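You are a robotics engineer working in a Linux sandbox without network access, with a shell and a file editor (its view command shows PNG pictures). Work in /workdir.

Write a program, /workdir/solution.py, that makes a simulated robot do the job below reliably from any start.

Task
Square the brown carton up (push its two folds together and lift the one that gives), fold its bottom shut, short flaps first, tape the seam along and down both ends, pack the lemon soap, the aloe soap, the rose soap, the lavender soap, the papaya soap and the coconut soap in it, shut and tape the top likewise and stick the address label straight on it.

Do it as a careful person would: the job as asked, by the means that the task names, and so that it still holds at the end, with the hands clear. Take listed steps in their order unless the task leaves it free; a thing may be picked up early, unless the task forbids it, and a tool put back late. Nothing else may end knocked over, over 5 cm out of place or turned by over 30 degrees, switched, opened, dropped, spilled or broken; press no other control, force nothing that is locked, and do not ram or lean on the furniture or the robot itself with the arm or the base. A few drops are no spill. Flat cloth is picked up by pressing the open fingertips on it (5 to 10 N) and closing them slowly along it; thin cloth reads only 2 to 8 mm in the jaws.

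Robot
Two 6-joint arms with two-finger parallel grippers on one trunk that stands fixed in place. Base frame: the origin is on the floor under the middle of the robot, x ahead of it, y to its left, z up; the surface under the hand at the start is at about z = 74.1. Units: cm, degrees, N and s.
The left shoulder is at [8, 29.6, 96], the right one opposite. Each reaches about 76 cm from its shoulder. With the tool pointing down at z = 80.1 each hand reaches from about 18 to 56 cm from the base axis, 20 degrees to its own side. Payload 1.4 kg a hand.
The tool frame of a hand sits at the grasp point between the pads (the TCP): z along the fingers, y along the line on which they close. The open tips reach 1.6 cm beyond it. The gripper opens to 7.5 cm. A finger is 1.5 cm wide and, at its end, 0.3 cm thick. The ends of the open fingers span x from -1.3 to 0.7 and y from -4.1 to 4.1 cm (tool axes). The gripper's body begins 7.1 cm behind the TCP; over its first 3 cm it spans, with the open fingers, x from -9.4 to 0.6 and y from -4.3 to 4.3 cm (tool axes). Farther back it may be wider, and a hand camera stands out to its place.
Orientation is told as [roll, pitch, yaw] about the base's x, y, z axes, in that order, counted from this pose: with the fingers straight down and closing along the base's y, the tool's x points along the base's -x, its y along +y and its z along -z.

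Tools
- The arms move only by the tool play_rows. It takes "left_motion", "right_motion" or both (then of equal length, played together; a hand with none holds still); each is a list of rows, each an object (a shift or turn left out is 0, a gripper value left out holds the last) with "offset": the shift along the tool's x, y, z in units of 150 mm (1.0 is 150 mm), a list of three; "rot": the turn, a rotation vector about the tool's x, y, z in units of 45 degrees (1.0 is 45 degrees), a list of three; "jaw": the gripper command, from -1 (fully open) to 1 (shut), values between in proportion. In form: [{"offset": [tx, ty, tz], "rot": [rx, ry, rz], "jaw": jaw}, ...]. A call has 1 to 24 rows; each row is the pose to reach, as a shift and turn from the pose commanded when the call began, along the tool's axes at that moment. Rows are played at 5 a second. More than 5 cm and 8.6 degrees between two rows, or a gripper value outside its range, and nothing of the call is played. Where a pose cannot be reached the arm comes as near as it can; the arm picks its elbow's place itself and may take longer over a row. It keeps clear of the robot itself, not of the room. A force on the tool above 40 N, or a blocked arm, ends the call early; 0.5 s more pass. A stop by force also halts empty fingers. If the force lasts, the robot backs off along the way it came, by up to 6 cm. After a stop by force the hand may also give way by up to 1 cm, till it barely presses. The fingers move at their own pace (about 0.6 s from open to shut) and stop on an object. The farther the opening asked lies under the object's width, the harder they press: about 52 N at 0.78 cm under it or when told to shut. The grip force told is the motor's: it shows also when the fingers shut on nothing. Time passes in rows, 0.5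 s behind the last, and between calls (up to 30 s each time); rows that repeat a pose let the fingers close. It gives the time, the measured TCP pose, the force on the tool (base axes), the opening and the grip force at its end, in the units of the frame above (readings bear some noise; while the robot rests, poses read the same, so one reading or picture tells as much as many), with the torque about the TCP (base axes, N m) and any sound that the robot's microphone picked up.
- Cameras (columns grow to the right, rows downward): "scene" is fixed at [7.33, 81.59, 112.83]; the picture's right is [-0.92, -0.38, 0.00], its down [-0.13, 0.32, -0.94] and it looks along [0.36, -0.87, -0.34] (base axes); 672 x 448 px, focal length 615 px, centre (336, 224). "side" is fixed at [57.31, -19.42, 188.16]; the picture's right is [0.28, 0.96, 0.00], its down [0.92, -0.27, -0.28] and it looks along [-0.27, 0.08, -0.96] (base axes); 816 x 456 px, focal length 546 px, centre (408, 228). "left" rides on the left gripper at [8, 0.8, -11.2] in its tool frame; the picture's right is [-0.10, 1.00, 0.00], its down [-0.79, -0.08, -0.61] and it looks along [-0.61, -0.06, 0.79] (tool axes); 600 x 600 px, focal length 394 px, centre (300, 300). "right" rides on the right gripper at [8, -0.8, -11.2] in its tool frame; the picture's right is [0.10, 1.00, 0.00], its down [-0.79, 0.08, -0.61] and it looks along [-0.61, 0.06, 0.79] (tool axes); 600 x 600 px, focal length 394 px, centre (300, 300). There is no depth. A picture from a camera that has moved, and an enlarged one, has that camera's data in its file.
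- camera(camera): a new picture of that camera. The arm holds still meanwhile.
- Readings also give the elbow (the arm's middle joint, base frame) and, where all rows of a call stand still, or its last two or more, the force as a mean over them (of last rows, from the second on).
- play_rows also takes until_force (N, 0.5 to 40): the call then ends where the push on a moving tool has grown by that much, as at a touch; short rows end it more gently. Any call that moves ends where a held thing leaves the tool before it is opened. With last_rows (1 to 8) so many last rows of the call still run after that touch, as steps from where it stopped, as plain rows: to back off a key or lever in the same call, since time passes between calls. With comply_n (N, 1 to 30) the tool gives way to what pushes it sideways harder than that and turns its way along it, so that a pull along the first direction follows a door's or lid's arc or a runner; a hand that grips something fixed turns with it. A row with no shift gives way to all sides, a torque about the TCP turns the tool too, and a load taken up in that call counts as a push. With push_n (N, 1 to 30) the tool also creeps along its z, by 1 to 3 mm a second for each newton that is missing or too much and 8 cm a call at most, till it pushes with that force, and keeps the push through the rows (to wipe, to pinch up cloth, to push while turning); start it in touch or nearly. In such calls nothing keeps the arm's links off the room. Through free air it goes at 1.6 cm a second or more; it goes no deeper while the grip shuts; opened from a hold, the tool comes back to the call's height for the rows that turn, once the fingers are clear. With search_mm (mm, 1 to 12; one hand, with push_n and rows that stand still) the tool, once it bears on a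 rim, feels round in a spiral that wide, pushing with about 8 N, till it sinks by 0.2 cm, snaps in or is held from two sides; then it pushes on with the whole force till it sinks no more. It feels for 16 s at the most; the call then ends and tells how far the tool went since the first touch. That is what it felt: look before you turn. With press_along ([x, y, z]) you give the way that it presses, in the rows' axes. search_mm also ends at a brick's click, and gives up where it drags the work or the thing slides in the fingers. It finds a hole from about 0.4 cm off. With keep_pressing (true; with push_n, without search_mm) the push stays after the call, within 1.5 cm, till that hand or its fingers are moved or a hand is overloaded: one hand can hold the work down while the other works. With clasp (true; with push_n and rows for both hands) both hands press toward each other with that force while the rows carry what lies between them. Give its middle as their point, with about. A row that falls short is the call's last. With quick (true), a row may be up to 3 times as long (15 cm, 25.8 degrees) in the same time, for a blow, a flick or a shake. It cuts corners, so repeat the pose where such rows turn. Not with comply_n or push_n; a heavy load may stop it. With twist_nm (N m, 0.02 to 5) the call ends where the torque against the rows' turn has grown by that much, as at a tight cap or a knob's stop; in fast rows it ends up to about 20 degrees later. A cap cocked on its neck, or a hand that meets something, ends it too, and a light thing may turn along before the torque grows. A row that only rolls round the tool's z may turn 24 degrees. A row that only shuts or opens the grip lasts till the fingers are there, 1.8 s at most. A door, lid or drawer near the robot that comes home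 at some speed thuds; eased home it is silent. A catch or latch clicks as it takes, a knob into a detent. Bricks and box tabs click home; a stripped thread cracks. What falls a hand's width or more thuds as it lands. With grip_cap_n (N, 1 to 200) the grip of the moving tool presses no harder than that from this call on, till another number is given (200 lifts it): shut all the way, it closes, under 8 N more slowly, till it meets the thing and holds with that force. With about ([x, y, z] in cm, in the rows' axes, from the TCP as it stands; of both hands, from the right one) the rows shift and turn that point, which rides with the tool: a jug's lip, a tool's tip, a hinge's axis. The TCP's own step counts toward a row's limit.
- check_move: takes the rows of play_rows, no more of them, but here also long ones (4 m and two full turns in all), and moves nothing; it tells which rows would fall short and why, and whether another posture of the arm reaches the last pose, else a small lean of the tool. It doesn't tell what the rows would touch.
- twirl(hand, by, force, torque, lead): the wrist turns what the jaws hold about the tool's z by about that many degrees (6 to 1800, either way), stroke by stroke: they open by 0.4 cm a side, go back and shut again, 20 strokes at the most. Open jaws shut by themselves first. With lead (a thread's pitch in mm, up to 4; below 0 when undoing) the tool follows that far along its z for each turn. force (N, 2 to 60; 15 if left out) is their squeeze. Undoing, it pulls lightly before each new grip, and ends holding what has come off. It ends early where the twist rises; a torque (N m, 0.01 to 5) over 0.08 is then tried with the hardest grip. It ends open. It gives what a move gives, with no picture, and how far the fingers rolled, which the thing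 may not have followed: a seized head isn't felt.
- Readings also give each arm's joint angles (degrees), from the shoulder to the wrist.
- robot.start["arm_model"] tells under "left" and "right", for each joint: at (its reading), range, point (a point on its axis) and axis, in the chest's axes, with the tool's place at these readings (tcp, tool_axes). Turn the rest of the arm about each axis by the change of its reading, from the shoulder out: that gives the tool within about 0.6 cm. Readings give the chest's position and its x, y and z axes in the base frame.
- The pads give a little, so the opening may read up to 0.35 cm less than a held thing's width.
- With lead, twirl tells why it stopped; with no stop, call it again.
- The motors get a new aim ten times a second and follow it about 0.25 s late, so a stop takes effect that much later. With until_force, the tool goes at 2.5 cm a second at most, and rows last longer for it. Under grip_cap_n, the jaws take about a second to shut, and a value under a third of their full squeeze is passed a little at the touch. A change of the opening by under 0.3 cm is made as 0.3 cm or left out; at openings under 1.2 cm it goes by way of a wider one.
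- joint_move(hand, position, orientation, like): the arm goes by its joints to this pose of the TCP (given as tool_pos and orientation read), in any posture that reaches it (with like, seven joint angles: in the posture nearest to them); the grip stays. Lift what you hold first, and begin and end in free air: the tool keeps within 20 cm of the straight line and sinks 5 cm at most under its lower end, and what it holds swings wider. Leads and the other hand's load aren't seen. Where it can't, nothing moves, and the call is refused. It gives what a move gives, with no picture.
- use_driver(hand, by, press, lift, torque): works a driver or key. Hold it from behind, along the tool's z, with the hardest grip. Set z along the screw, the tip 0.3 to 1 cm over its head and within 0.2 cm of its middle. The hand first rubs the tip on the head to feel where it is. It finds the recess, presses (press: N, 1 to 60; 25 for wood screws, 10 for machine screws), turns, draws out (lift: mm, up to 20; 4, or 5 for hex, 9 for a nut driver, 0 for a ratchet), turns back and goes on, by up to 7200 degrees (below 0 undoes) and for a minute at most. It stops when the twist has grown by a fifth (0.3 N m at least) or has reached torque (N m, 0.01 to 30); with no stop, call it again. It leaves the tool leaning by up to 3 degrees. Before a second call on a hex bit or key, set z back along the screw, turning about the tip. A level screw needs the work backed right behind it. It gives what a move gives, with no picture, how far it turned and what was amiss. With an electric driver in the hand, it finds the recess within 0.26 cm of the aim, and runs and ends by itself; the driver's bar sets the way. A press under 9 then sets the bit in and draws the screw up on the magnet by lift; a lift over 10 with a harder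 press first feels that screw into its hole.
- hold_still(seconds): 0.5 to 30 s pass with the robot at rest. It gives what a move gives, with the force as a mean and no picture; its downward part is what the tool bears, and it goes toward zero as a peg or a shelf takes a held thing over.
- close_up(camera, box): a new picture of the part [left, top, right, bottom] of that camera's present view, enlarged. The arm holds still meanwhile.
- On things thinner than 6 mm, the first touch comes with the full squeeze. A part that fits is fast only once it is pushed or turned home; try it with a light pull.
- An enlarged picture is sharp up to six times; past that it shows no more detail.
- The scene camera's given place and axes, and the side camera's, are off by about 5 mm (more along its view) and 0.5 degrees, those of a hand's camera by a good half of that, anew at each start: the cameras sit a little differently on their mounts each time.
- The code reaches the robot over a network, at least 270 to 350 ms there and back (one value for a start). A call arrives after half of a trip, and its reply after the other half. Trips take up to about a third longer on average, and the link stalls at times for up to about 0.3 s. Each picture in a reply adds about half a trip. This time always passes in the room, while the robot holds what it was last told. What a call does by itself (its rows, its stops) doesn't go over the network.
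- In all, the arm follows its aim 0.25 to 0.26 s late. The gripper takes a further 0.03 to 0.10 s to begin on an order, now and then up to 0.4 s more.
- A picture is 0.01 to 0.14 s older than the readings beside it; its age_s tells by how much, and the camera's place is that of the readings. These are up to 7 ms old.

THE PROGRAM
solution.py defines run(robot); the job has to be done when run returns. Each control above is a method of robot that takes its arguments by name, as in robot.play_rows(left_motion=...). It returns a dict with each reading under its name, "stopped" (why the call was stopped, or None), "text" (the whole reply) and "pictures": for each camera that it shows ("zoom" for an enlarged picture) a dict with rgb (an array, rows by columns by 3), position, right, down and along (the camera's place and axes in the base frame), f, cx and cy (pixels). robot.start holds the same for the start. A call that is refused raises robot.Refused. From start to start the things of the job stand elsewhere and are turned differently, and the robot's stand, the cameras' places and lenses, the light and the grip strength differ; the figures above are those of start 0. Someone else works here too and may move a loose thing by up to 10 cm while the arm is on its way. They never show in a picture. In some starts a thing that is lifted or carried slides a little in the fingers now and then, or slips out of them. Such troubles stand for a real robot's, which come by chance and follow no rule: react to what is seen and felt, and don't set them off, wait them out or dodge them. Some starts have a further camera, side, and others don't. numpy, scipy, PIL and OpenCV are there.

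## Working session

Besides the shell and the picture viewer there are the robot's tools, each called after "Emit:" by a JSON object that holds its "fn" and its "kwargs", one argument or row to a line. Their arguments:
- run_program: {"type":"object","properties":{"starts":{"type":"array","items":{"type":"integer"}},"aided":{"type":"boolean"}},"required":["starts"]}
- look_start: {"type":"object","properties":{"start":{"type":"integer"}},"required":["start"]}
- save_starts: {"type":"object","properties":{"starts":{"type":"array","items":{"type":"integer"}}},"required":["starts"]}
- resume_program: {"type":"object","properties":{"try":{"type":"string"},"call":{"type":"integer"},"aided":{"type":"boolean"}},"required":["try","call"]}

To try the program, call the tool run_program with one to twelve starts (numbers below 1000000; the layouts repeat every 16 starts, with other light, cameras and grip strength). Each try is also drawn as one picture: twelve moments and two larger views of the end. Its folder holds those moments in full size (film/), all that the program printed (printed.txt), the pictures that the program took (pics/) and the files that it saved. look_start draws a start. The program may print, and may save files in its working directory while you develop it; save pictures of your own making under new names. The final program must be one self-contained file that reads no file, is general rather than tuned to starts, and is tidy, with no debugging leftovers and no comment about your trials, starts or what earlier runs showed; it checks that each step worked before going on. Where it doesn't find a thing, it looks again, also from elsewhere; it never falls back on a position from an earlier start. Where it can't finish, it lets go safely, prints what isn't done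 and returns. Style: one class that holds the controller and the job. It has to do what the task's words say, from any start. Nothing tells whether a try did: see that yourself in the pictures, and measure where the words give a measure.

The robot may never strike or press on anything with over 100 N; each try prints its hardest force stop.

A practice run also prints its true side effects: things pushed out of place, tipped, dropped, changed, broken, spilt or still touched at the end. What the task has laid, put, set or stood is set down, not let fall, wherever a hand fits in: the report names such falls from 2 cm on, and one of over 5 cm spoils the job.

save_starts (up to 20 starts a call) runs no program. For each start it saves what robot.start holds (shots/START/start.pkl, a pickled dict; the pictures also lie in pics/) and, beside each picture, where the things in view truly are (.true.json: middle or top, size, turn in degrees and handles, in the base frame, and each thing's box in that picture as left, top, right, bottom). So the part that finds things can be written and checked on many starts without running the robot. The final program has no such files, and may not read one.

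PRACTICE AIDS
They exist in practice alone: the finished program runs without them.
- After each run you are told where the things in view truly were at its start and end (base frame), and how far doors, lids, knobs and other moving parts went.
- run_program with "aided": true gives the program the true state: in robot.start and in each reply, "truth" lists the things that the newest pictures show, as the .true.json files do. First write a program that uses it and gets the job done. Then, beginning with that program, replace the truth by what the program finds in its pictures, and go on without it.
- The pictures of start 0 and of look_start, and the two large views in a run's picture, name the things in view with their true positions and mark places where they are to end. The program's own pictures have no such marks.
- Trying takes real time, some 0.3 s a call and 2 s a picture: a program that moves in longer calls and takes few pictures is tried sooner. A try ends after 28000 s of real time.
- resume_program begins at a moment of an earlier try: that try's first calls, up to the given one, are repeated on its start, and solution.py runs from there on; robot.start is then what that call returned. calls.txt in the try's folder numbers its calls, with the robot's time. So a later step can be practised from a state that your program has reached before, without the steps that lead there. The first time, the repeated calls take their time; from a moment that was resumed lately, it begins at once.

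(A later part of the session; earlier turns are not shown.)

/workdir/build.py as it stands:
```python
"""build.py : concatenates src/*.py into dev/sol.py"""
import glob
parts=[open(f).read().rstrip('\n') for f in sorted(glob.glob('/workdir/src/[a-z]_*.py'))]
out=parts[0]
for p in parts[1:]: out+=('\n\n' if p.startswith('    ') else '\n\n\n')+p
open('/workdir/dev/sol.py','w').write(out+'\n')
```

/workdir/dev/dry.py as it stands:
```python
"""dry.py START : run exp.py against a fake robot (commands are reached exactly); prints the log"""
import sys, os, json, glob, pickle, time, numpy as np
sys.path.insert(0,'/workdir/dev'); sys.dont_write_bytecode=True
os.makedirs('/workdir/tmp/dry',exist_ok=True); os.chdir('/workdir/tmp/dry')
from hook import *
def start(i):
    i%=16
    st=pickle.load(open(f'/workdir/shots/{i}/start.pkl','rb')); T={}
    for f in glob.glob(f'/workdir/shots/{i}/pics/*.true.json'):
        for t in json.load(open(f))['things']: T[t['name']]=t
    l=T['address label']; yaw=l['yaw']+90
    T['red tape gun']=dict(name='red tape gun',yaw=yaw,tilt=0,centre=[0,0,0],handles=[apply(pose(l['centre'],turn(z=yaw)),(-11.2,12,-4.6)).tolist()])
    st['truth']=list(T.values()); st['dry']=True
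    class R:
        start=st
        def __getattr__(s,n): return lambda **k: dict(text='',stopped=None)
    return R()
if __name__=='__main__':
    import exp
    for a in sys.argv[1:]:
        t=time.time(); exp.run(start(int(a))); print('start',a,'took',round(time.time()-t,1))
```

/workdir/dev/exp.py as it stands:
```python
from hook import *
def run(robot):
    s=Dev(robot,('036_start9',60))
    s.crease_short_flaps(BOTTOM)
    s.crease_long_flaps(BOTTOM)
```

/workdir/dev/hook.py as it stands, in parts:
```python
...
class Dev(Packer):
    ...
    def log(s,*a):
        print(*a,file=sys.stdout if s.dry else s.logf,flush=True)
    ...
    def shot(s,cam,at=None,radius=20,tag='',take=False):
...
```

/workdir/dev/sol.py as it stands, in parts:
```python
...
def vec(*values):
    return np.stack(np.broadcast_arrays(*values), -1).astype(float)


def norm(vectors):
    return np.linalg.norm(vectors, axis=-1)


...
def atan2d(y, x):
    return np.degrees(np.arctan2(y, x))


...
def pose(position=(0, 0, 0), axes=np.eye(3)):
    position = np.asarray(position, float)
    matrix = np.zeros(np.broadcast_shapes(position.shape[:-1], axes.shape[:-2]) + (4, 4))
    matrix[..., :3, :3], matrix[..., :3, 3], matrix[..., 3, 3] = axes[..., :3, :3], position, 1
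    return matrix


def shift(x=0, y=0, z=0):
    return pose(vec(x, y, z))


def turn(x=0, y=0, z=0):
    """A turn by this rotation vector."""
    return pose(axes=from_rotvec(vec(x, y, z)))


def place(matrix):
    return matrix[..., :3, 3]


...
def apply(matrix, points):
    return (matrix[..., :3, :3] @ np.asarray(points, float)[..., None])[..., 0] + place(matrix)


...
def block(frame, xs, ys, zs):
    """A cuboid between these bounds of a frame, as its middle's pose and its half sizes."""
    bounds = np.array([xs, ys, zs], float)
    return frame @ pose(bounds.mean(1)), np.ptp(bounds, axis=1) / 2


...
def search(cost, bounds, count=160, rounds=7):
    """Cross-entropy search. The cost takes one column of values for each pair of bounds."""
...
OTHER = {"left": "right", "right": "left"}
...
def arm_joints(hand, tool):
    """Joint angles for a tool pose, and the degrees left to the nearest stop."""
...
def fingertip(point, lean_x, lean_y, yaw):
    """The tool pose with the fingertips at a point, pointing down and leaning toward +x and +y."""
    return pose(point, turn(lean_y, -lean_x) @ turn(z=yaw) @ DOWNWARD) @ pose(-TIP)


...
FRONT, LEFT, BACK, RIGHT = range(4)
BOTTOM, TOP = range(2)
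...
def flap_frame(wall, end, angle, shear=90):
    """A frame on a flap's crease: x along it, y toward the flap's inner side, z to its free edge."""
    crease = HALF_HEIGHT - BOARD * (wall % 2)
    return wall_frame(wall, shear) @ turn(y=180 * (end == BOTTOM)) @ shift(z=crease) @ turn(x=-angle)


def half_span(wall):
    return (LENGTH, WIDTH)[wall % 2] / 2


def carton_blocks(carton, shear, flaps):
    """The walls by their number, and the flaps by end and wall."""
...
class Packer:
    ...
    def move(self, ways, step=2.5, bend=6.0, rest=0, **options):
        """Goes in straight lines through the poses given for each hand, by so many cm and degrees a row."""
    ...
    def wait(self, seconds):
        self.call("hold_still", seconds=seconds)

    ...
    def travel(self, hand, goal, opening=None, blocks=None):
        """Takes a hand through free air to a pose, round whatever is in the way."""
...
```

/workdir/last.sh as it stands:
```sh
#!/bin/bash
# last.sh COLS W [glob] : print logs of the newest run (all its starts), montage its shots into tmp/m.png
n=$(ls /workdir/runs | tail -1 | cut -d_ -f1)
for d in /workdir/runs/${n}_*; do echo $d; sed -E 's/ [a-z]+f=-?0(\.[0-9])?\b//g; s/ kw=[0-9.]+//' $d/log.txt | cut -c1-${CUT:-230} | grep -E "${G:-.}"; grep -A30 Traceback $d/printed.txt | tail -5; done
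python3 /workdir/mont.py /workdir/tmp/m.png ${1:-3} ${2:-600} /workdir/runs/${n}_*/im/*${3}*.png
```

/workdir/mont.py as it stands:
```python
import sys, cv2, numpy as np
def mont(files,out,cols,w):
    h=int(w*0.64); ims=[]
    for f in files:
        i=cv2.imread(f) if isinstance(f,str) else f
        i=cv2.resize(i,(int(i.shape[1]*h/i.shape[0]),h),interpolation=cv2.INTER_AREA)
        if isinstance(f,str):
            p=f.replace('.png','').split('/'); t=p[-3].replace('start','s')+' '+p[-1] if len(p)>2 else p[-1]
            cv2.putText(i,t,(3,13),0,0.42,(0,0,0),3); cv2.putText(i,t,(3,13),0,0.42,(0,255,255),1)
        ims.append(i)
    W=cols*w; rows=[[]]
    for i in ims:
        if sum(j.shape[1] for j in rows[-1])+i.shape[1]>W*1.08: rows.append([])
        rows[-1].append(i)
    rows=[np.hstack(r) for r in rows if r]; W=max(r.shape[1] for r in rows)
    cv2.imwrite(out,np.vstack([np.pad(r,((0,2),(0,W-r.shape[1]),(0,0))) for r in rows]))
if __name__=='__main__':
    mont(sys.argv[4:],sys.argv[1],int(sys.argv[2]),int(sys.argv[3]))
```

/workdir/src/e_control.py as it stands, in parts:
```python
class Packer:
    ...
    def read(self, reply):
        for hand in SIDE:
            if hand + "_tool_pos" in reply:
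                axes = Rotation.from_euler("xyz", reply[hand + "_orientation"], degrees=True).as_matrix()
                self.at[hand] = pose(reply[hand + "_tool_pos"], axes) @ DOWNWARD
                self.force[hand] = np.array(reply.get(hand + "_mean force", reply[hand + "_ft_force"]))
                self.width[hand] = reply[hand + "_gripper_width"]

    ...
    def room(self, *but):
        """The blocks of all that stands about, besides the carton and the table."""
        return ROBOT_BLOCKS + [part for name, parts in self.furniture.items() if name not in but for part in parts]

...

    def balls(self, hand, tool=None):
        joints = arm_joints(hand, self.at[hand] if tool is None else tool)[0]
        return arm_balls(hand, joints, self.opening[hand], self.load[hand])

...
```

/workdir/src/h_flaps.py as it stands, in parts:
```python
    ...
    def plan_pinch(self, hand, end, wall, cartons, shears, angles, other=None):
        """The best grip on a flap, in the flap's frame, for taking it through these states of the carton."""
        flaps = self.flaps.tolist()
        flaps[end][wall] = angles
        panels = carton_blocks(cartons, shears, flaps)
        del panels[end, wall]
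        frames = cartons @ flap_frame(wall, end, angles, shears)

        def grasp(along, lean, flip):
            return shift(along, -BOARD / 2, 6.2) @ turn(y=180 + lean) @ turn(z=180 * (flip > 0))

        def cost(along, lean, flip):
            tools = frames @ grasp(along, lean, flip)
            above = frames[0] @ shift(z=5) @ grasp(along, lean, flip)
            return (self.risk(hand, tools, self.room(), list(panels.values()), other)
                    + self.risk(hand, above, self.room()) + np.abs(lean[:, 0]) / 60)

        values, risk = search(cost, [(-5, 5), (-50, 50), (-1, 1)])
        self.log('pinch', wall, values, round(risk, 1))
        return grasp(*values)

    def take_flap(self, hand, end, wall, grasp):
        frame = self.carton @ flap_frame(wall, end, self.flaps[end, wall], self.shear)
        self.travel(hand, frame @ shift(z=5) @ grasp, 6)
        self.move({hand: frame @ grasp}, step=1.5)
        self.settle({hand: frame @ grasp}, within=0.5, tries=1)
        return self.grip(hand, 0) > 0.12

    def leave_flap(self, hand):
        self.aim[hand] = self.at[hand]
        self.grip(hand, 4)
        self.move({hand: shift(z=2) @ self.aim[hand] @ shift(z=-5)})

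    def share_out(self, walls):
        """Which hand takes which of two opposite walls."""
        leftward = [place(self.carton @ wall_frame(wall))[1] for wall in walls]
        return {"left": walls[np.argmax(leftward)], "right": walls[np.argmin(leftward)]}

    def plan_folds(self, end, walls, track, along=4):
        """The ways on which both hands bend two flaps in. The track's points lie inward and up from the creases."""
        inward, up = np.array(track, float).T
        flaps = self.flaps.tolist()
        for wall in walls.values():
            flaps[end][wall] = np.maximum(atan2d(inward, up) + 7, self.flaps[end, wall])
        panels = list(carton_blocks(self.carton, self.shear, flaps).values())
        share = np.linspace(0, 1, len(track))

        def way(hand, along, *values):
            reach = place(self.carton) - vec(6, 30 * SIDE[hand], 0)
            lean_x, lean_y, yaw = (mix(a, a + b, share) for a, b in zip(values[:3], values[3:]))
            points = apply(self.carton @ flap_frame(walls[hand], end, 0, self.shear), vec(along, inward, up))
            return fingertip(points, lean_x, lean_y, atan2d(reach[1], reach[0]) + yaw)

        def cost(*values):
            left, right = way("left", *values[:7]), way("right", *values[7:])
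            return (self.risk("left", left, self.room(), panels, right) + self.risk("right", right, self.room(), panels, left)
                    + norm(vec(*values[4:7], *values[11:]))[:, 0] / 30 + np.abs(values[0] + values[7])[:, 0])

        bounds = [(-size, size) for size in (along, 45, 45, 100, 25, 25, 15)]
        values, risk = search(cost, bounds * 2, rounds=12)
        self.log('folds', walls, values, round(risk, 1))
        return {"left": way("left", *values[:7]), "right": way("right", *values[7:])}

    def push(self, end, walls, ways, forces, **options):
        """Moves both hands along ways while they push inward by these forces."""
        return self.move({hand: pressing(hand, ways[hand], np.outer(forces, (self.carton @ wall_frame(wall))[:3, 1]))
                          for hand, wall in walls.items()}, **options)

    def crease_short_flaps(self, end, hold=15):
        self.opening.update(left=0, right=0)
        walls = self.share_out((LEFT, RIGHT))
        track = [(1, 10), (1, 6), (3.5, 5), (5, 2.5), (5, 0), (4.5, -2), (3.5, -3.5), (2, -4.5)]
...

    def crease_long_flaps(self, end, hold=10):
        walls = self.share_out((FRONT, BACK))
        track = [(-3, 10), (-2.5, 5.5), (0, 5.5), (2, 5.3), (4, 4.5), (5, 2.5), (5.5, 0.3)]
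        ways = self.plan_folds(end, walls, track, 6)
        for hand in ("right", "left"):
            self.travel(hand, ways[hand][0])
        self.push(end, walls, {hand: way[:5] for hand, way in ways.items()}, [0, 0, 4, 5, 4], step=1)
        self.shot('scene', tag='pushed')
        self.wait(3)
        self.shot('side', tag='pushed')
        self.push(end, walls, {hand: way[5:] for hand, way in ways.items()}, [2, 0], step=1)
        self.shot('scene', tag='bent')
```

```bash
cd /workdir && python3 - <<'E'
p='src/h_flaps.py'; s=open(p).read()
a=s.index('        panels = list(carton_blocks'); b=s.index('    def push(')
s=s[:a]+'''        share = np.linspace(0, 1, len(track))
        ways, alongs = {}, (-along, along)
        for hand in ("right", "left"):
            panels = carton_blocks(self.carton, self.shear, flaps)
            touched = [panels.pop((end, wall)) for wall in walls.values()]
            crease = self.carton @ flap_frame(walls[hand], end, 0, self.shear)
            middle = half_span(walls[hand] + 1)
            blocks = self.room() + list(panels.values())
            if not ways:
                blocks.append(block(crease, (-4, 4), (middle + 1, middle + 9), (0, 22)))
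            reach = place(self.carton) - vec(6, 30 * SIDE[hand], 0)

            def way(along, *values):
                lean_x, lean_y, yaw = (mix(a, a + b, share) for a, b in zip(values[:3], values[3:]))
                return fingertip(apply(crease, vec(along, inward, up)), lean_x, lean_y, atan2d(reach[1], reach[0]) + yaw)

            def cost(*values):
                risk = self.risk(hand, way(*values), blocks, touched, ways.get(OTHER[hand], self.rest(OTHER[hand])), 1.5)
                return risk + norm(vec(*values[4:]))[:, 0] / 30 + np.abs(values[0][:, 0]) / 10

            values, risk = search(cost, [alongs] + [(-size, size) for size in (45, 45, 105, 25, 25, 15)])
            self.log('fold', hand, values, round(risk, 1))
            ways[hand], alongs = way(*values), (-values[0], -values[0])
        return ways

'''+s[b:]
open(p,'w').write(s)
p='src/e_control.py'; s=open(p).read()
s=s.replace('''    def balls(self''','''    def rest(self, hand):
        """Where a hand is out of the way."""
        return fingertip((30, 32 * SIDE[hand], 100), 20, 0, 0)

    def balls(self''')
open(p,'w').write(s)
E
python3 dev/dry.py 9
```

```text
fold right [ -3.5  14.7  14.3  -3.  -10.9 -23.5  -1.9] 1.8
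fold left [  3.5  26.1 -27.5  83.  -24.4  25.   -3.5] 5.5
#61 t0 travel<crease_short_flaps |R [39.3 -16.9 103.3] q[19. 12. 79. 70. 82. -14.] 
#62 t0 travel<crease_short_flaps |L [28.6 1.3 103.1] q[44. -11. 113. 40. 89. 79.] 
#64 t0 push<crease_short_flaps |L [28.3 1.6 88.6] q[45. 26. 94. 62. 90. 75.] |R [39.8 -16.6 89.2] q[28. 33. 84. 65. 103. -4.] 
#66 hold_still 
#67 t0 crease_short_flaps<run |R [37.3 -13.2 104.9] q[29. 22. 62. 86. 91. -4.] |L [31. -2.3 104.9] q[46. 12. 79. 66. 90. 79.] 
#68 hold_still 
fold right [-0.  38.3 27.5  3.4 -0.2  0.1  0.1] 0.0
fold left [  0.   13.6 -27.   52.6  -3.9   2.1   1.5] 0.3
#70 t0 travel<crease_long_flaps |R [27.2 -12.6 103.1] q[42. -32. 126. 39. 95. -0.] 
#71 t0 travel<crease_long_flaps |L [46.3 0.7 103.6] q[28. 42. 38. 74. 73. 35.] 
#72 t0 push<crease_long_flaps |L [38.1 -4. 98.3] q[37. 31. 70. 58. 72. 44.] |R [34.7 -7.9 99.4] q[39. -15. 128. 15. 93. -3.] 
#74 hold_still 
#76 t0 push<crease_long_flaps |L [39.2 -3.8 94. ] q[37. 31. 78. 47. 76. 45.] |R [34.5 -8.1 93.4] q[39. -9. 134. 8. 92. -3.] 
start 9 took 2.0
```

Emit:
{"fn": "resume_program", "kwargs": {
  "try": "036_start9",
  "call": 60,
  "aided": true
}}

```text
start 9: the program ran to its end; ended at 189 s after 17 calls; force stops 0; side effects: none; picture: runs/037_start9/film.png
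truly, at the start (base frame, cm): brown carton middle [39.3, -3.3, 74.2], turned -87.0 degrees; lemon soap middle [47.9, 20.5, 76.7], turned 42.0 degrees; brown carton inside top [34.9, -3.5, 82.4], turned -87.0 degrees; aloe soap middle [54.1, 26.2, 76.7], turned 42.0 degrees; rose soap middle [40.7, 28.4, 76.7], turned 42.0 degrees; lavender soap middle [46.9, 34.0, 76.7], turned 42.0 degrees; papaya soap middle [33.5, 36.3, 76.7], turned 42.0 degrees; coconut soap middle [39.7, 41.9, 76.7], turned 42.0 degrees; address label middle [46.0, -53.9, 82.6], turned -87.0 degrees; brown carton left bottom flap middle [30.4, -0.7, 74.9], turned to 0.0 degrees (shut 90.0, open 0.0); brown carton front bottom flap middle [30.2, -3.7, 74.2], turned to 0.0 degrees (shut 90.0, open 0.0); soap board middle [44.2, 30.8, 74.6], turned 42.0 degrees; brown carton left wall middle [39.2, -0.2, 74.9], turned to 2.0 degrees (shut 90.0, open 0.0); brown carton back bottom flap middle [31.1, -19.7, 75.2], turned to 0.0 degrees (shut 90.0, open 0.0); brown carton left top flap middle [47.9, 0.2, 74.9], turned to 0.0 degrees (shut 90.0, open 0.0); brown carton back wall middle [40.2, -19.2, 75.2], turned to 178.0 degrees (shut 90.0, open 0.0)
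truly, at the end (base frame, cm): brown carton middle [36.1, -7.6, 87.2], turned -64.0 degrees; brown carton inside top [43.5, -4.1, 91.6], turned -64.0 degrees; aloe soap middle [54.1, 26.2, 76.7], turned 42.0 degrees; rose soap middle [40.7, 28.4, 76.7], turned 42.0 degrees; lavender soap middle [46.9, 34.0, 76.7], turned 42.0 degrees; papaya soap middle [33.5, 36.3, 76.7], turned 42.0 degrees; coconut soap middle [39.7, 41.9, 76.7], turned 42.0 degrees; address label middle [46.0, -53.9, 82.6], turned -87.0 degrees; brown carton front bottom flap middle [36.2, -7.6, 96.3], turned to 1.1 degrees (shut 90.0, open 0.0); brown carton left bottom flap middle [40.5, 2.4, 91.5], turned to 94.5 degrees (shut 90.0, open 0.0); brown carton right bottom flap middle [46.6, -10.5, 92.3], turned to 84.2 degrees (shut 90.0, open 0.0); brown carton back bottom flap middle [49.7, -1.0, 96.1], turned to 18.6 degrees (shut 90.0, open 0.0); brown carton left wall middle [38.7, 6.0, 87.2], turned to 90.4 degrees (shut 90.0, open 0.0); brown carton back wall middle [50.9, -0.5, 87.2], turned to 89.6 degrees (shut 90.0, open 0.0); brown carton right wall middle [48.3, -14.1, 87.2], turned to 90.4 degrees (shut 90.0, open 0.0); brown carton front top flap middle [36.1, -7.7, 78.0], turned to -0.6 degrees (shut 90.0, open 0.0)
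truly, parts that move: brown carton left bottom flap turns from 90 (shut) to 0 (open) degrees: 0 at the start, -0.8 to 155.4 on the way, 94.5 at the end; brown carton front bottom flap turns from 90 (shut) to 0 (open) degrees: 0 at the start, 0 to 1.2 on the way, 1.1 at the end; brown carton left wall turns from 90 (shut) to 0 (open) degrees: 2 at the start, 2 to 135 on the way, 90.4 at the end; brown carton back bottom flap turns from 90 (shut) to 0 (open) degrees: 0 at the start, 0 to 18.6 on the way, 18.6 at the end; brown carton left top flap turns from 90 (shut) to 0 (open) degrees: 0 at the start, 0 to 0 on the way, -0 at the end; brown carton back wall turns from 90 (shut) to 0 (open) degrees: 178 at the start, 45 to 178 on the way, 89.6 at the end; brown carton right bottom flap turns from 90 (shut) to 0 (open) degrees: -0 at the start, -2.5 to 139 on the way, 84.2 at the end; brown carton right wall turns from 90 (shut) to 0 (open) degrees: 78.4 at the start, 77.6 to 135 on the way, 90.4 at the end
```

```bash
cd /workdir && ./last.sh 3 520
```

```text
/workdir/runs/037_start9
fold right [ -3.5  14.7  14.3  -3.  -10.9 -23.5  -1.9] 1.8
fold left [  3.5  26.1 -27.5  83.  -24.4  25.   -3.5] 5.5
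#61 t140 travel<crease_short_flaps |R [38.7 -16.6 103.7] e[-0.6 0.2 0.4] F[-1 -1 -2] w0.0 
#62 t142 travel<crease_short_flaps |L [28.6 1.5 103.2] e[0. 0.2 0.1] F[2 -1 1] w0.0 
#64 t149 push<crease_short_flaps |L [30. -0.5 89.2] e[1.6 -2.1 0.6] F[0 -2 1] w0.0 |R [38.4 -14.8 89.8] e[-1.4 1.7 0.6] F[-3 3 1] w0.0 
#65 shot scene bent: C[38.1 -6.6 87.1] u122 z[ -0.1  -0.1 -57.3] sh88 bot[0 152 ? 139] top[1 -0 ? -0] 
#66 hold_still 
#67 t168 crease_short_flaps<run |R [36.8 -13.2 105.5] e[-0.4 -0. 0.5] F[1 0 0] w0.0 |L [31.1 -2.3 103.8] e[0.1 0. -1. ] F[-1 2 -1] w0.0 
#68 hold_still 
#69 shot side free: C[38.1 -6.6 87.1] u122 z[  0.    0.  -57.3] sh88 bot[0 95 1 84] top[? -0 ? ?] 
fold right [  0.   45.   30.9 -13.4   0.2  -0.2  -0. ] 0.0
fold left [ -0.   16.5 -32.8  71.2  -0.   -0.3  -0.2] 0.0
#70 t174 travel<crease_long_flaps |R [27.2 -13. 103.5] e[-0.2 -0. 0.6] F[1 -1 2] w0.0 
#71 t177 travel<crease_long_flaps |L [46.8 -0.2 103. ] e[-0.2 0.2 -0.5] F[-3 1 -1] w0.0 
#72 t181 push<crease_long_flaps |L [39.6 -5.1 98.2] e[0.9 -0. 0.2] F[0 0 0] w0.0 |R [33.3 -8.9 98.4] e[-1.3 -0.4 -0.8] F[0 0 0] w0.0 
#73 shot scene pushed: C[42.4 -4.5 87.1] u115 z[ -0.1   0.  -57.3] sh90 bot[1 94 19 84] top[-1 -0 ? ?] 
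#74 hold_still 
#75 shot side pushed: C[42.4 -4.5 87.1] u115 z[ -0.1   0.  -57.3] sh90 bot[1 94 19 84] top[-1 -0 ? ?] 
#76 t188 push<crease_long_flaps |L [39.8 -4.6 93.9] e[0. 0.3 0.1] F[1 1 1] w0.0 |R [34.3 -8.5 94.1] e[-0.3 0. 0.9] F[1 1 0] w0.0 
#77 shot scene bent: C[43.5 -4.1 87.1] u115 z[ -0.1  -0.1 -57.3] sh90 bot[1 94 19 84] top[-1 -0 ? ?] 
```

View /workdir/tmp/m.png

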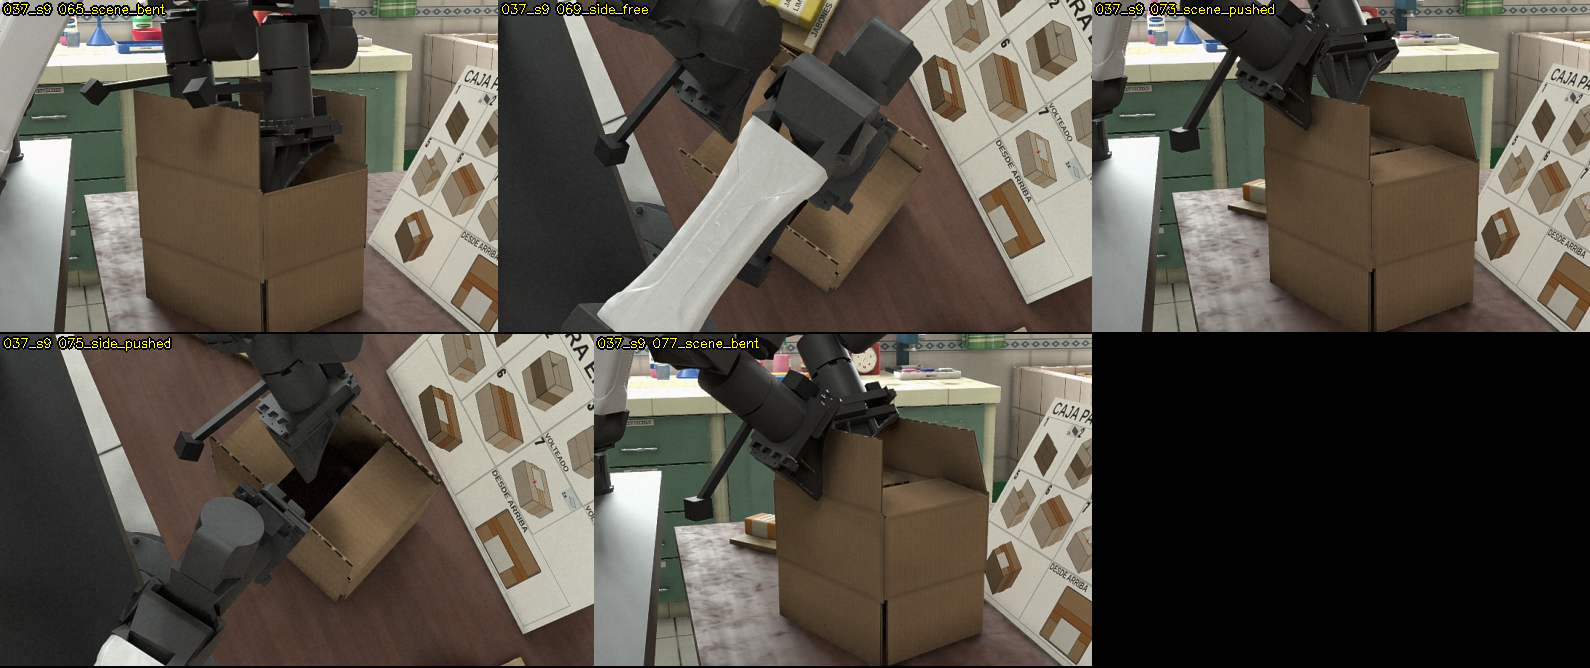

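```bash
cd /workdir
python3 - <<'E'
p='src/h_flaps.py'; s=open(p).read()
s=s.replace("[(-5, 5), (-50, 50), (-1, 1)]","[(3 - half_span(wall), half_span(wall) - 3), (-70, 70), (-1, 1)]")
s=s[:s.index('    def crease_long_flaps')]+'''    def bend_flap(self, hand, end, wall, angle, hold=3):
        self.opening[hand] = 0
        first = self.flaps[end, wall]
        grasp = self.plan_pinch(hand, end, wall, self.carton, self.shear, np.linspace(first, angle, 5))
        self.take_flap(hand, end, wall, grasp)
        self.move({hand: self.carton @ flap_frame(wall, end, np.linspace(first, angle, 13), self.shear) @ grasp}, bend=7.5)
        self.shot('scene', tag='bent')
        self.wait(hold)
        self.flaps[end, wall] = 0.57 * angle
        self.move({hand: self.carton @ flap_frame(wall, end, np.linspace(angle, 0.57 * angle, 6), self.shear) @ grasp})
        self.leave_flap(hand)
        self.shot('side', tag='free', take=True)
'''
open(p,'w').write(s)
E
cat > dev/exp.py <<'E'
from hook import *
def run(robot):
    s=Dev(robot,('037_start9',69))
    s.travel('right',s.rest('right'))
    s.bend_flap('left',BOTTOM,FRONT,80)
    s.bend_flap('left',BOTTOM,BACK,80)
E
python3 dev/dry.py 9
```

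```text
#70 t0 travel<run |R [29.2 -32. 101.4] q[-5. -17. 111. 66. 88. -5.] 
pinch 0 [ -8.  -70.   -0.3] 5.3
#71 t0 travel<take_flap |L [26.8 -3.9 103.4] q[59. -17. 134. -6. 91. 0.] 
#72 t0 take_flap<bend_flap |L [26.8 -3.9 98.4] q[59. -13. 143. -19. 91. 1.] 
#73 t0 grip<take_flap |L [26.8 -3.9 98.4] q[59. -13. 143. -19. 91. 1.] 
#74 t0 bend_flap<run |L [32.1 -0.6 93.5] q[27. 27. 147. -78. 39. 76.] 
#76 hold_still 
#77 t0 bend_flap<run |L [30.6 -1.5 96.7] q[35. -0. 145. -37. 53. 37.] 
#78 t0 grip<leave_flap |L [30.6 -1.5 96.7] q[35. -0. 145. -37. 53. 37.] 
#79 t0 leave_flap<bend_flap |L [29.1 3.1 99.9] q[27. -15. 148. -24. 47. 34.] 
pinch 2 [ 8.  70.   0.5] 17.0
#81 t0 travel<take_flap |L [40.8 4.1 103.4] q[27. -6. 124. -5. 62. -12.] 
#82 t0 take_flap<bend_flap |L [40.9 4.2 98.4] q[27. -2. 132. -17. 62. -13.] 
#83 t0 grip<take_flap |L [40.9 4.2 98.4] q[27. -2. 132. -17. 62. -13.] 
#84 t0 bend_flap<run |L [35.7 0.9 93.5] q[58. 24. 156. -86. 110. -79.] 
#86 hold_still 
#87 t0 bend_flap<run |L [37.2 1.8 96.7] q[48. -2. 149. -42. 95. -46.] 
#88 t0 grip<leave_flap |L [37.2 1.8 96.7] q[48. -2. 149. -42. 95. -46.] 
#89 t0 leave_flap<bend_flap |L [33.6 5.2 99.9] q[49. -21. 153. -28. 96. -46.] 
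start 9 took 1.8
```

```bash
cd /workdir && python3 - <<'E'
p='src/h_flaps.py'; s=open(p).read()
s=s.replace('''                risk = self.risk(hand, way(*values), blocks, touched, ways.get(OTHER[hand], self.rest(OTHER[hand])), 1.5)
                return risk +''','''                tools = way(*values)
                risk = self.risk(hand, tools, blocks, touched, ways.get(OTHER[hand], self.rest(OTHER[hand])), 1.5)
                glancing = np.maximum(0.35 - (tools[..., :3, 2] * faces).sum(-1), 0).max(-1)
                return risk + 20 * glancing +''')
s=s.replace('''            middle = half_span''','''            faces = (self.carton @ flap_frame(walls[hand], end, flaps[end][walls[hand]], self.shear))[:, :3, 1]
            middle = half_span''')
s+='''
    def crease_long_flaps(self, end, hold=10):
        self.opening.update(left=0, right=0)
        walls = self.share_out((FRONT, BACK))
        ways = self.plan_folds(end, walls, [(1, 10), (1, 6), (3.5, 5), (5, 2.5), (5.5, 0)], 6)
        self.travel("left", ways["left"][0])
        self.travel("right", ways["right"][0])
        self.push(end, walls, ways, [0, 0, 2, 1, 0], step=1)
        self.shot('scene', tag='bent')
        self.wait(hold)
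        self.move({hand: shift(z=8) @ way[3] for hand, way in ways.items()})
        self.flaps[end, [FRONT, BACK]] = 55
        self.shot('side', tag='free', take=True)
'''
open(p,'w').write(s)
E
cat > dev/exp.py <<'E'
from hook import *
def run(robot):
    s=Dev(robot,('037_start9',69))
    s.travel('right',s.rest('right'))
    s.bend_flap('left',BOTTOM,FRONT,60)
    s.bend_flap('left',BOTTOM,BACK,60)
    s.crease_long_flaps(BOTTOM)
E
python3 dev/dry.py 9 | grep -v '^#'
```

```text
pinch 0 [ -8.  -70.   -0.3] 1.5
pinch 2 [ 8.  70.   0.9] 3.2
fold right [ 0.  43.7 20.7 43.5  0.  -0.1  0.1] 0.0
fold left [ -0.    9.8 -45.    0.4  -0.1   0.1   0. ] 0.0
start 9 took 2.7
```

Emit:
{"fn": "resume_program", "kwargs": {
  "try": "037_start9",
  "call": 69,
  "aided": true
}}

```text
start 9: the program ran to its end; ended at 244 s after 28 calls; force stops 0; side effects: none; picture: runs/038_start9/film.png
truly, at the start (base frame, cm): brown carton middle [39.3, -3.3, 74.2], turned -87.0 degrees; lemon soap middle [47.9, 20.5, 76.7], turned 42.0 degrees; brown carton inside top [34.9, -3.5, 82.4], turned -87.0 degrees; aloe soap middle [54.1, 26.2, 76.7], turned 42.0 degrees; rose soap middle [40.7, 28.4, 76.7], turned 42.0 degrees; lavender soap middle [46.9, 34.0, 76.7], turned 42.0 degrees; papaya soap middle [33.5, 36.3, 76.7], turned 42.0 degrees; coconut soap middle [39.7, 41.9, 76.7], turned 42.0 degrees; address label middle [46.0, -53.9, 82.6], turned -87.0 degrees; brown carton left bottom flap middle [30.4, -0.7, 74.9], turned to 0.0 degrees (shut 90.0, open 0.0); brown carton front bottom flap middle [30.2, -3.7, 74.2], turned to 0.0 degrees (shut 90.0, open 0.0); soap board middle [44.2, 30.8, 74.6], turned 42.0 degrees; brown carton left wall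 middle [39.2, -0.2, 74.9], turned to 2.0 degrees (shut 90.0, open 0.0); brown carton back bottom flap middle [31.1, -19.7, 75.2], turned to 0.0 degrees (shut 90.0, open 0.0); brown carton left top flap middle [47.9, 0.2, 74.9], turned to 0.0 degrees (shut 90.0, open 0.0); brown carton back wall middle [40.2, -19.2, 75.2], turned to 178.0 degrees (shut 90.0, open 0.0)
truly, at the end (base frame, cm): brown carton middle [30.4, -12.7, 87.2], turned -52.0 degrees; lemon soap middle [47.9, 20.5, 76.7], turned 42.0 degrees; brown carton inside top [36.8, -7.6, 91.6], turned -52.0 degrees; aloe soap middle [54.1, 26.2, 76.7], turned 42.0 degrees; rose soap middle [40.7, 28.4, 76.7], turned 42.0 degrees; lavender soap middle [46.9, 34.0, 76.7], turned 42.0 degrees; papaya soap middle [33.5, 36.3, 76.7], turned 42.0 degrees; coconut soap middle [39.7, 41.9, 76.7], turned 42.0 degrees; address label middle [46.0, -53.9, 82.6], turned -87.0 degrees; brown carton front bottom flap middle [32.7, -10.8, 95.0], turned to 46.6 degrees (shut 90.0, open 0.0); brown carton back bottom flap middle [41.3, -3.2, 95.9], turned to 27.5 degrees (shut 90.0, open 0.0); brown carton right bottom flap middle [40.9, -13.0, 91.9], turned to 88.7 degrees (shut 90.0, open 0.0); brown carton left bottom flap middle [32.3, -1.6, 91.5], turned to 94.5 degrees (shut 90.0, open 0.0); brown carton back wall middle [42.8, -2.0, 87.2], turned to 87.8 degrees (shut 90.0, open 0.0); brown carton right wall middle [43.6, -16.1, 87.2], turned to 92.2 degrees (shut 90.0, open 0.0); brown carton left wall middle [29.6, 1.4, 87.2], turned to 92.2 degrees (shut 90.0, open 0.0)
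truly, parts that move: brown carton left bottom flap turns from 90 (shut) to 0 (open) degrees: 0 at the start, 0 to 155.4 on the way, 94.5 at the end; brown carton front bottom flap turns from 90 (shut) to 0 (open) degrees: 0 at the start, -2 to 81.2 on the way, 46.6 at the end; brown carton left wall turns from 90 (shut) to 0 (open) degrees: 2 at the start, 2 to 92.2 on the way, 92.2 at the end; brown carton back bottom flap turns from 90 (shut) to 0 (open) degrees: 0 at the start, 0 to 50.9 on the way, 27.5 at the end; brown carton left top flap turns from 90 (shut) to 0 (open) degrees: 0 at the start, 0 to 0 on the way, -0 at the end; brown carton back wall turns from 90 (shut) to 0 (open) degrees: 178 at the start, 87.8 to 178 on the way, 87.8 at the end; brown carton right bottom flap turns from 90 (shut) to 0 (open) degrees: 27.3 at the start, 27.3 to 139 on the way, 88.7 at the end; brown carton right wall turns from 90 (shut) to 0 (open) degrees: 90.8 at the start, 87.7 to 92.2 on the way, 92.2 at the end
```

```bash
cd /workdir && G='shot|push|stop' ./last.sh 3 450
```

```text
/workdir/runs/038_start9
#75 shot scene bent: C[38.2 -6.6 87.3] u124 z[ -0.9   0.2 -57.3] sh89 bot[54 95 1 87] top[? -0 ? ?] 
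#80 shot side free: C[38.2 -6.7 87.1] u123 z[  0.1   0.2 -57.3] sh89 bot[29 95 1 84] top[? -0 ? ?] 
#85 shot scene bent: C[39.  -7.8 89.1] u123 z[ -4.4   9.3 -56.4] sh91 bot[29 94 51 86] top[? -0 ? ?] 
#90 shot side free: C[38.4 -6.5 87.1] u127 z[  0.1   0.  -57.3] sh90 bot[29 94 27 85] top[? -0 ? ?] 
#93 t230 push<crease_long_flaps |L [42.4 -4.1 96.3] e[2.6 -0.2 3.1] F[2 1 4] w0.0 |R [35.7 -8. 95.7] e[0.6 0.8 2.7] F[0 0 3] w0.0 
#94 shot scene bent: C[37.7 -7.2 87.1] u126 z[ -0.1   0.  -57.3] sh90 bot[81 94 47 89] top[? ? ? ?] 
#97 shot side free: C[36.6 -7.3 87.1] u129 z[ -0.    0.2 -57.3] sh92 bot[47 94 28 89] top[? ? ? ?] 
```

View /workdir/tmp/m.png

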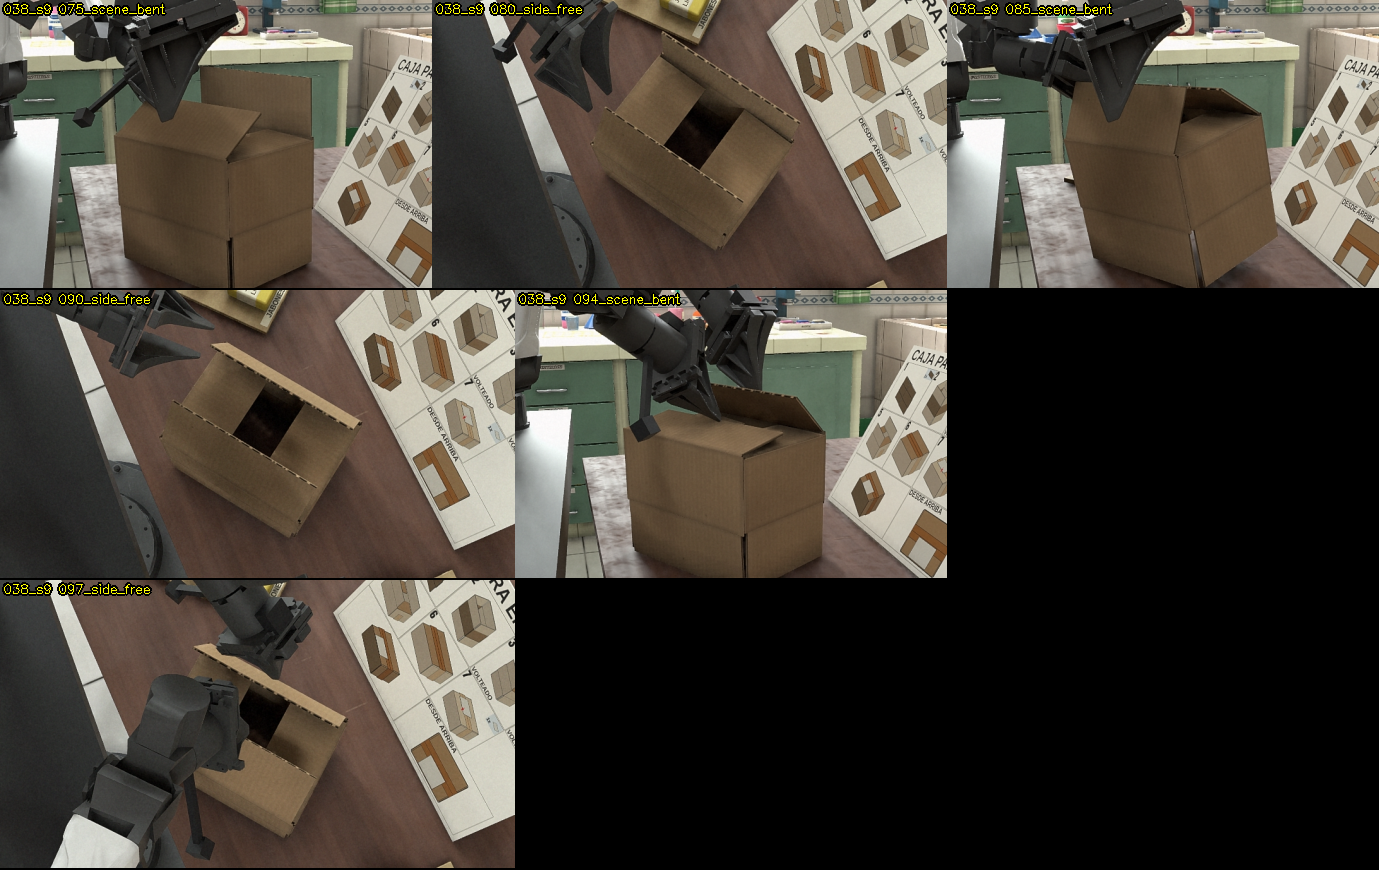

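```bash
cd /workdir
cat > tmp/k.py <<'E'
import sys; sys.path.insert(0,'/workdir/dev')
from hook import *
def way(x,y,az,h,lean,xg,g0=100,g1=15):
    S=pose(vec(x,y,74.3+h),turn(z=az+180))   # x = travel
    P=np.array([(-13,-5,g0),(-13,1,g0-10),(-8,1.3,65),(0,1.3,50),(11,1.3,40),(13,-1,g1+10),(13,-7,g1),(13,-7,55)])
    gun=S@shift(P[:,0],0,P[:,1])@turn(y=180-P[:,2])@turn(x=-90)@shift(-23.3,3.25)
    return gun@shift(xg,0,-.4)@turn(y=180-lean)
for h in (18.6,10.9):
  for x,y in ((32,0),(38,0),(38,8),(38,-8),(44,0),(44,8),(50,5)):
    o=f'h{h} ({x},{y}) '
    for az in (0,10,20,30,40,50,60):
        best=max((arm_joints('right',way(x,y,az,h,l,2))[1].min(),l) for l in (0,10,20,30,40,50))
        o+=f'| az{az}: {best[0]:4.0f} l{best[1]:2d} '
    print(o)
w=way(38,4,30,18.6,35,2); print(arm_joints('right',w)[0].round(), place(w), w[:,:3,2])
E
python3 tmp/k.py
```

```text
h18.6 (32,0) | az0:  -26 l20 | az10:  -27 l20 | az20:  -78 l20 | az30: -126 l10 | az40: -179 l 0 | az50: -209 l 0 | az60: -233 l 0 
h18.6 (38,0) | az0:  -26 l20 | az10:  -82 l20 | az20:  -77 l 0 | az30: -214 l10 | az40: -259 l 0 | az50: -288 l 0 | az60: -310 l 0 
h18.6 (38,8) | az0:  -28 l20 | az10:  -35 l10 | az20:  -62 l 0 | az30:  -68 l 0 | az40: -315 l10 | az50: -362 l 0 | az60: -392 l 0 
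h18.6 (38,-8) | az0:  -59 l30 | az10:  -76 l10 | az20: -146 l10 | az30: -181 l 0 | az40: -208 l 0 | az50: -229 l 0 | az60: -243 l 0 
h18.6 (44,0) | az0:  -34 l10 | az10:  -62 l 0 | az20: -227 l10 | az30: -307 l10 | az40: -346 l 0 | az50: -375 l 0 | az60: -395 l 0 
h18.6 (44,8) | az0:  -45 l10 | az10:  -62 l 0 | az20:  -98 l 0 | az30: -328 l10 | az40: -409 l20 | az50: -449 l 0 | az60: -477 l 0 
h18.6 (50,5) | az0:  -68 l 0 | az10: -114 l 0 | az20: -157 l 0 | az30: -425 l20 | az40: -481 l 0 | az50: -514 l 0 | az60: -538 l 0 
h10.9 (32,0) | az0:  -29 l30 | az10:  -31 l40 | az20:  -80 l40 | az30: -103 l10 | az40: -157 l20 | az50: -199 l20 | az60: -226 l 0 
h10.9 (38,0) | az0:  -49 l40 | az10:  -90 l 0 | az20:  -87 l 0 | az30: -188 l20 | az40: -241 l20 | az50: -280 l30 | az60: -303 l 0 
h10.9 (38,8) | az0:  -30 l30 | az10:  -58 l10 | az20:  -62 l 0 | az30:  -62 l 0 | az40: -287 l20 | az50: -344 l30 | az60: -384 l40 
h10.9 (38,-8) | az0:  -61 l40 | az10:  -54 l10 | az20: -120 l20 | az30: -166 l20 | az40: -201 l 0 | az50: -221 l 0 | az60: -236 l 0 
h10.9 (44,0) | az0:  -62 l 0 | az10:  -66 l 0 | az20: -202 l10 | az30: -279 l20 | az40: -331 l30 | az50: -368 l 0 | az60: -387 l50 
h10.9 (44,8) | az0:  -45 l10 | az10:  -62 l 0 | az20:  -91 l 0 | az30: -304 l10 | az40: -380 l20 | az50: -433 l30 | az60: -467 l50 
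h10.9 (50,5) | az0:  -62 l 0 | az10: -107 l 0 | az20: -150 l 0 | az30: -396 l20 | az40: -460 l30 | az50: -502 l50 | az60: -525 l50 
[[ 28.  69.  14. 110.  35.  87.]
 [ 28.  61.  14. 108.  35.  86.]
 [ 27.  39.  39.  80.  34.  85.]
 [ 26.  -4. 105.  44.  32.  84.]
 [ 21. -39. 135.  44.  29.  78.]
 [ 15. -65. 160.  35.  22.  73.]
 [ 10. -91. 184.  29.  16.  71.]
 [ 23. -25. 136.  43.  31.  79.]] [[ 55.   14.3 108.3]
 [ 51.9  12.5 115.2]
 [ 39.5   5.3 114.9]
 [ 28.1  -1.3 112.6]
 [ 16.   -8.3 110.4]
 [ 11.  -11.1 103.8]
 [  9.5 -12.   94.6]
 [ 18.3  -6.9 105.2]] [[-0.5  0.7 -0.6]
 [-0.4  0.7 -0.6]
 [-0.2  0.8 -0.5]
 [-0.1  0.9 -0.4]
 [-0.   0.9 -0.4]
 [ 0.   1.  -0.2]
 [ 0.1  1.  -0.1]
 [-0.1  0.9 -0.5]]
```

```bash
cd /workdir && sed -i 's/@turn(y=180-lean)/@turn(y=180-lean)@turn(z=180)/; s/for az in (0,10,20,30,40,50,60)/for az in (-10,-20,-30,-40,-50,-60,-70)/; s/way(38,4,30,18.6,35,2)/way(37,-7,-45,18.6,20,2)/; s/(0,10,20,30,40,50))/(-20,-10,0,10,20,30,40,50))/' tmp/k.py && python3 tmp/k.py; ls runs/011_start15/im runs/012*/im
```

```text
h18.6 (32,0) | az-10:   22 l20 | az-20:   19 l20 | az-30:   25 l10 | az-40:   23 l 0 | az-50:   26 l 0 | az-60:   21 l-10 | az-70:   16 l 0 
h18.6 (38,0) | az-10:    3 l10 | az-20:   26 l20 | az-30:   23 l20 | az-40:   28 l10 | az-50:   31 l 0 | az-60:   28 l-10 | az-70:   25 l-10 
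h18.6 (38,8) | az-10:   12 l10 | az-20:   22 l10 | az-30:   33 l10 | az-40:   34 l 0 | az-50:   34 l 0 | az-60:   18 l-10 | az-70:  -14 l-20 
h18.6 (38,-8) | az-10:   -4 l10 | az-20:   21 l20 | az-30:   19 l20 | az-40:   22 l10 | az-50:   22 l10 | az-60:   27 l 0 | az-70:   23 l-10 
h18.6 (44,0) | az-10:  -11 l 0 | az-20:   10 l10 | az-30:   20 l10 | az-40:   31 l10 | az-50:   31 l 0 | az-60:   34 l 0 | az-70:   31 l-10 
h18.6 (44,8) | az-10:   -5 l 0 | az-20:   12 l 0 | az-30:   31 l10 | az-40:   36 l10 | az-50:   40 l 0 | az-60:   14 l-10 | az-70:  -24 l-20 
h18.6 (50,5) | az-10:  -40 l-20 | az-20:    1 l-10 | az-30:   18 l 0 | az-40:   37 l10 | az-50:   42 l 0 | az-60:   35 l-10 | az-70:   -6 l-20 
h10.9 (32,0) | az-10:   13 l30 | az-20:   19 l20 | az-30:   15 l20 | az-40:   21 l10 | az-50:   23 l 0 | az-60:   17 l 0 | az-70:   10 l 0 
h10.9 (38,0) | az-10:   -7 l20 | az-20:   18 l30 | az-30:   23 l20 | az-40:   21 l10 | az-50:   23 l10 | az-60:   27 l 0 | az-70:   10 l 0 
h10.9 (38,8) | az-10:    6 l20 | az-20:   21 l20 | az-30:   25 l20 | az-40:   29 l10 | az-50:   33 l 0 | az-60:    9 l-10 | az-70:  -25 l-20 
h10.9 (38,-8) | az-10:  -19 l30 | az-20:   13 l30 | az-30:   13 l20 | az-40:   16 l20 | az-50:   20 l10 | az-60:   17 l10 | az-70:   20 l 0 
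h10.9 (44,0) | az-10:  -29 l10 | az-20:    3 l20 | az-30:   19 l30 | az-40:   25 l20 | az-50:   29 l10 | az-60:   33 l 0 | az-70:    8 l-10 
h10.9 (44,8) | az-10:  -13 l10 | az-20:    6 l10 | az-30:   32 l20 | az-40:   35 l10 | az-50:   38 l 0 | az-60:    5 l-10 | az-70:  -35 l-20 
h10.9 (50,5) | az-10:  -30 l-10 | az-20:   -9 l 0 | az-30:   14 l10 | az-40:   32 l20 | az-50:   35 l10 | az-60:   19 l-10 | az-70:  -17 l-20 
[[ -3.   7.  98.  15.  42. -12.]
 [  3.  -1.  91.  26.  51. -17.]
 [ 37. -20. 112.  16.  91. -26.]
 [ 71. -15. 117.   8. 127. -30.]
 [ 93.   6. 103.   8. 151. -28.]
 [ 99.  22. 103.  -9. 161. -41.]
 [101.  39. 108. -37. 165. -57.]
 [ 88.   0. 117.  -0. 141. -15.]] [[ 51.4 -20.8 108.3]
 [ 48.8 -18.2 115.2]
 [ 38.7  -8.1 114.9]
 [ 29.4   1.2 112.6]
 [ 19.4  11.1 110.4]
 [ 15.4  15.2 103.8]
 [ 14.1  16.4  94.6]
 [ 21.3   9.2 105.2]] [[ 0.6  0.7 -0.3]
 [ 0.7  0.7 -0.3]
 [ 0.8  0.6 -0.3]
 [ 0.8  0.5 -0.3]
 [ 0.8  0.5 -0.2]
 [ 0.9  0.4 -0.1]
 [ 0.9  0.4 -0.1]
 [ 0.8  0.5 -0.3]]
runs/011_start15/im:
029_right_.pkl
029_right_.png
033_scene_.pkl
033_scene_.png
035_scene_.pkl
035_scene_.png
037_side_.pkl
037_side_.png
038_side_.pkl
038_side_.png
040_side_.pkl
040_side_.png
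042_side_.pkl
042_side_.png
043_scene_.pkl
043_scene_.png
045_side_.pkl
045_side_.png
047_side_.pkl
047_side_.png
049_side_.pkl
049_side_.png
050_scene_.pkl
050_scene_.png

runs/012_start15/im:
040_side_.pkl
040_side_.png
042_side_.pkl
042_side_.png
045_side_.pkl
045_side_.png
046_scene_.pkl
046_scene_.png
048_side_.pkl
048_side_.png
050_side_.pkl
050_side_.png
051_scene_.pkl
051_scene_.png
053_side_.pkl
053_side_.png
054_scene_.pkl
054_scene_.png
```

```bash
cd /workdir
ls runs/00[2-5]*/im | head -40; python3 mont.py tmp/m.png 3 620 runs/011_start15/im/029_right_.png runs/011_start15/im/03[357]*.png runs/011_start15/im/043*.png runs/012_start15/im/046*.png
```

```text
runs/004_start0/im:
002_right_.pkl
002_right_.png
004_right_.pkl
004_right_.png
006_right_.pkl
006_right_.png
008_side_gun.pkl
008_side_gun.png
009_side_gun.pkl
009_side_gun.png
010_side_hand.pkl
010_side_hand.png
011_side_hand.pkl
011_side_hand.png
012_scene_hand.pkl
012_scene_hand.png
014_scene_hand.pkl
014_scene_hand.png
015_scene_gun.pkl
015_scene_gun.png

runs/005_start9/im:
003_scene_.pkl
003_scene_.png
005_scene_.pkl
005_scene_.png
007_scene_.pkl
007_scene_.png
009_scene_.pkl
009_scene_.png
013_scene_.pkl
013_scene_.png
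015_scene_.pkl
015_scene_.png
017_side_.pkl
017_side_.png
```

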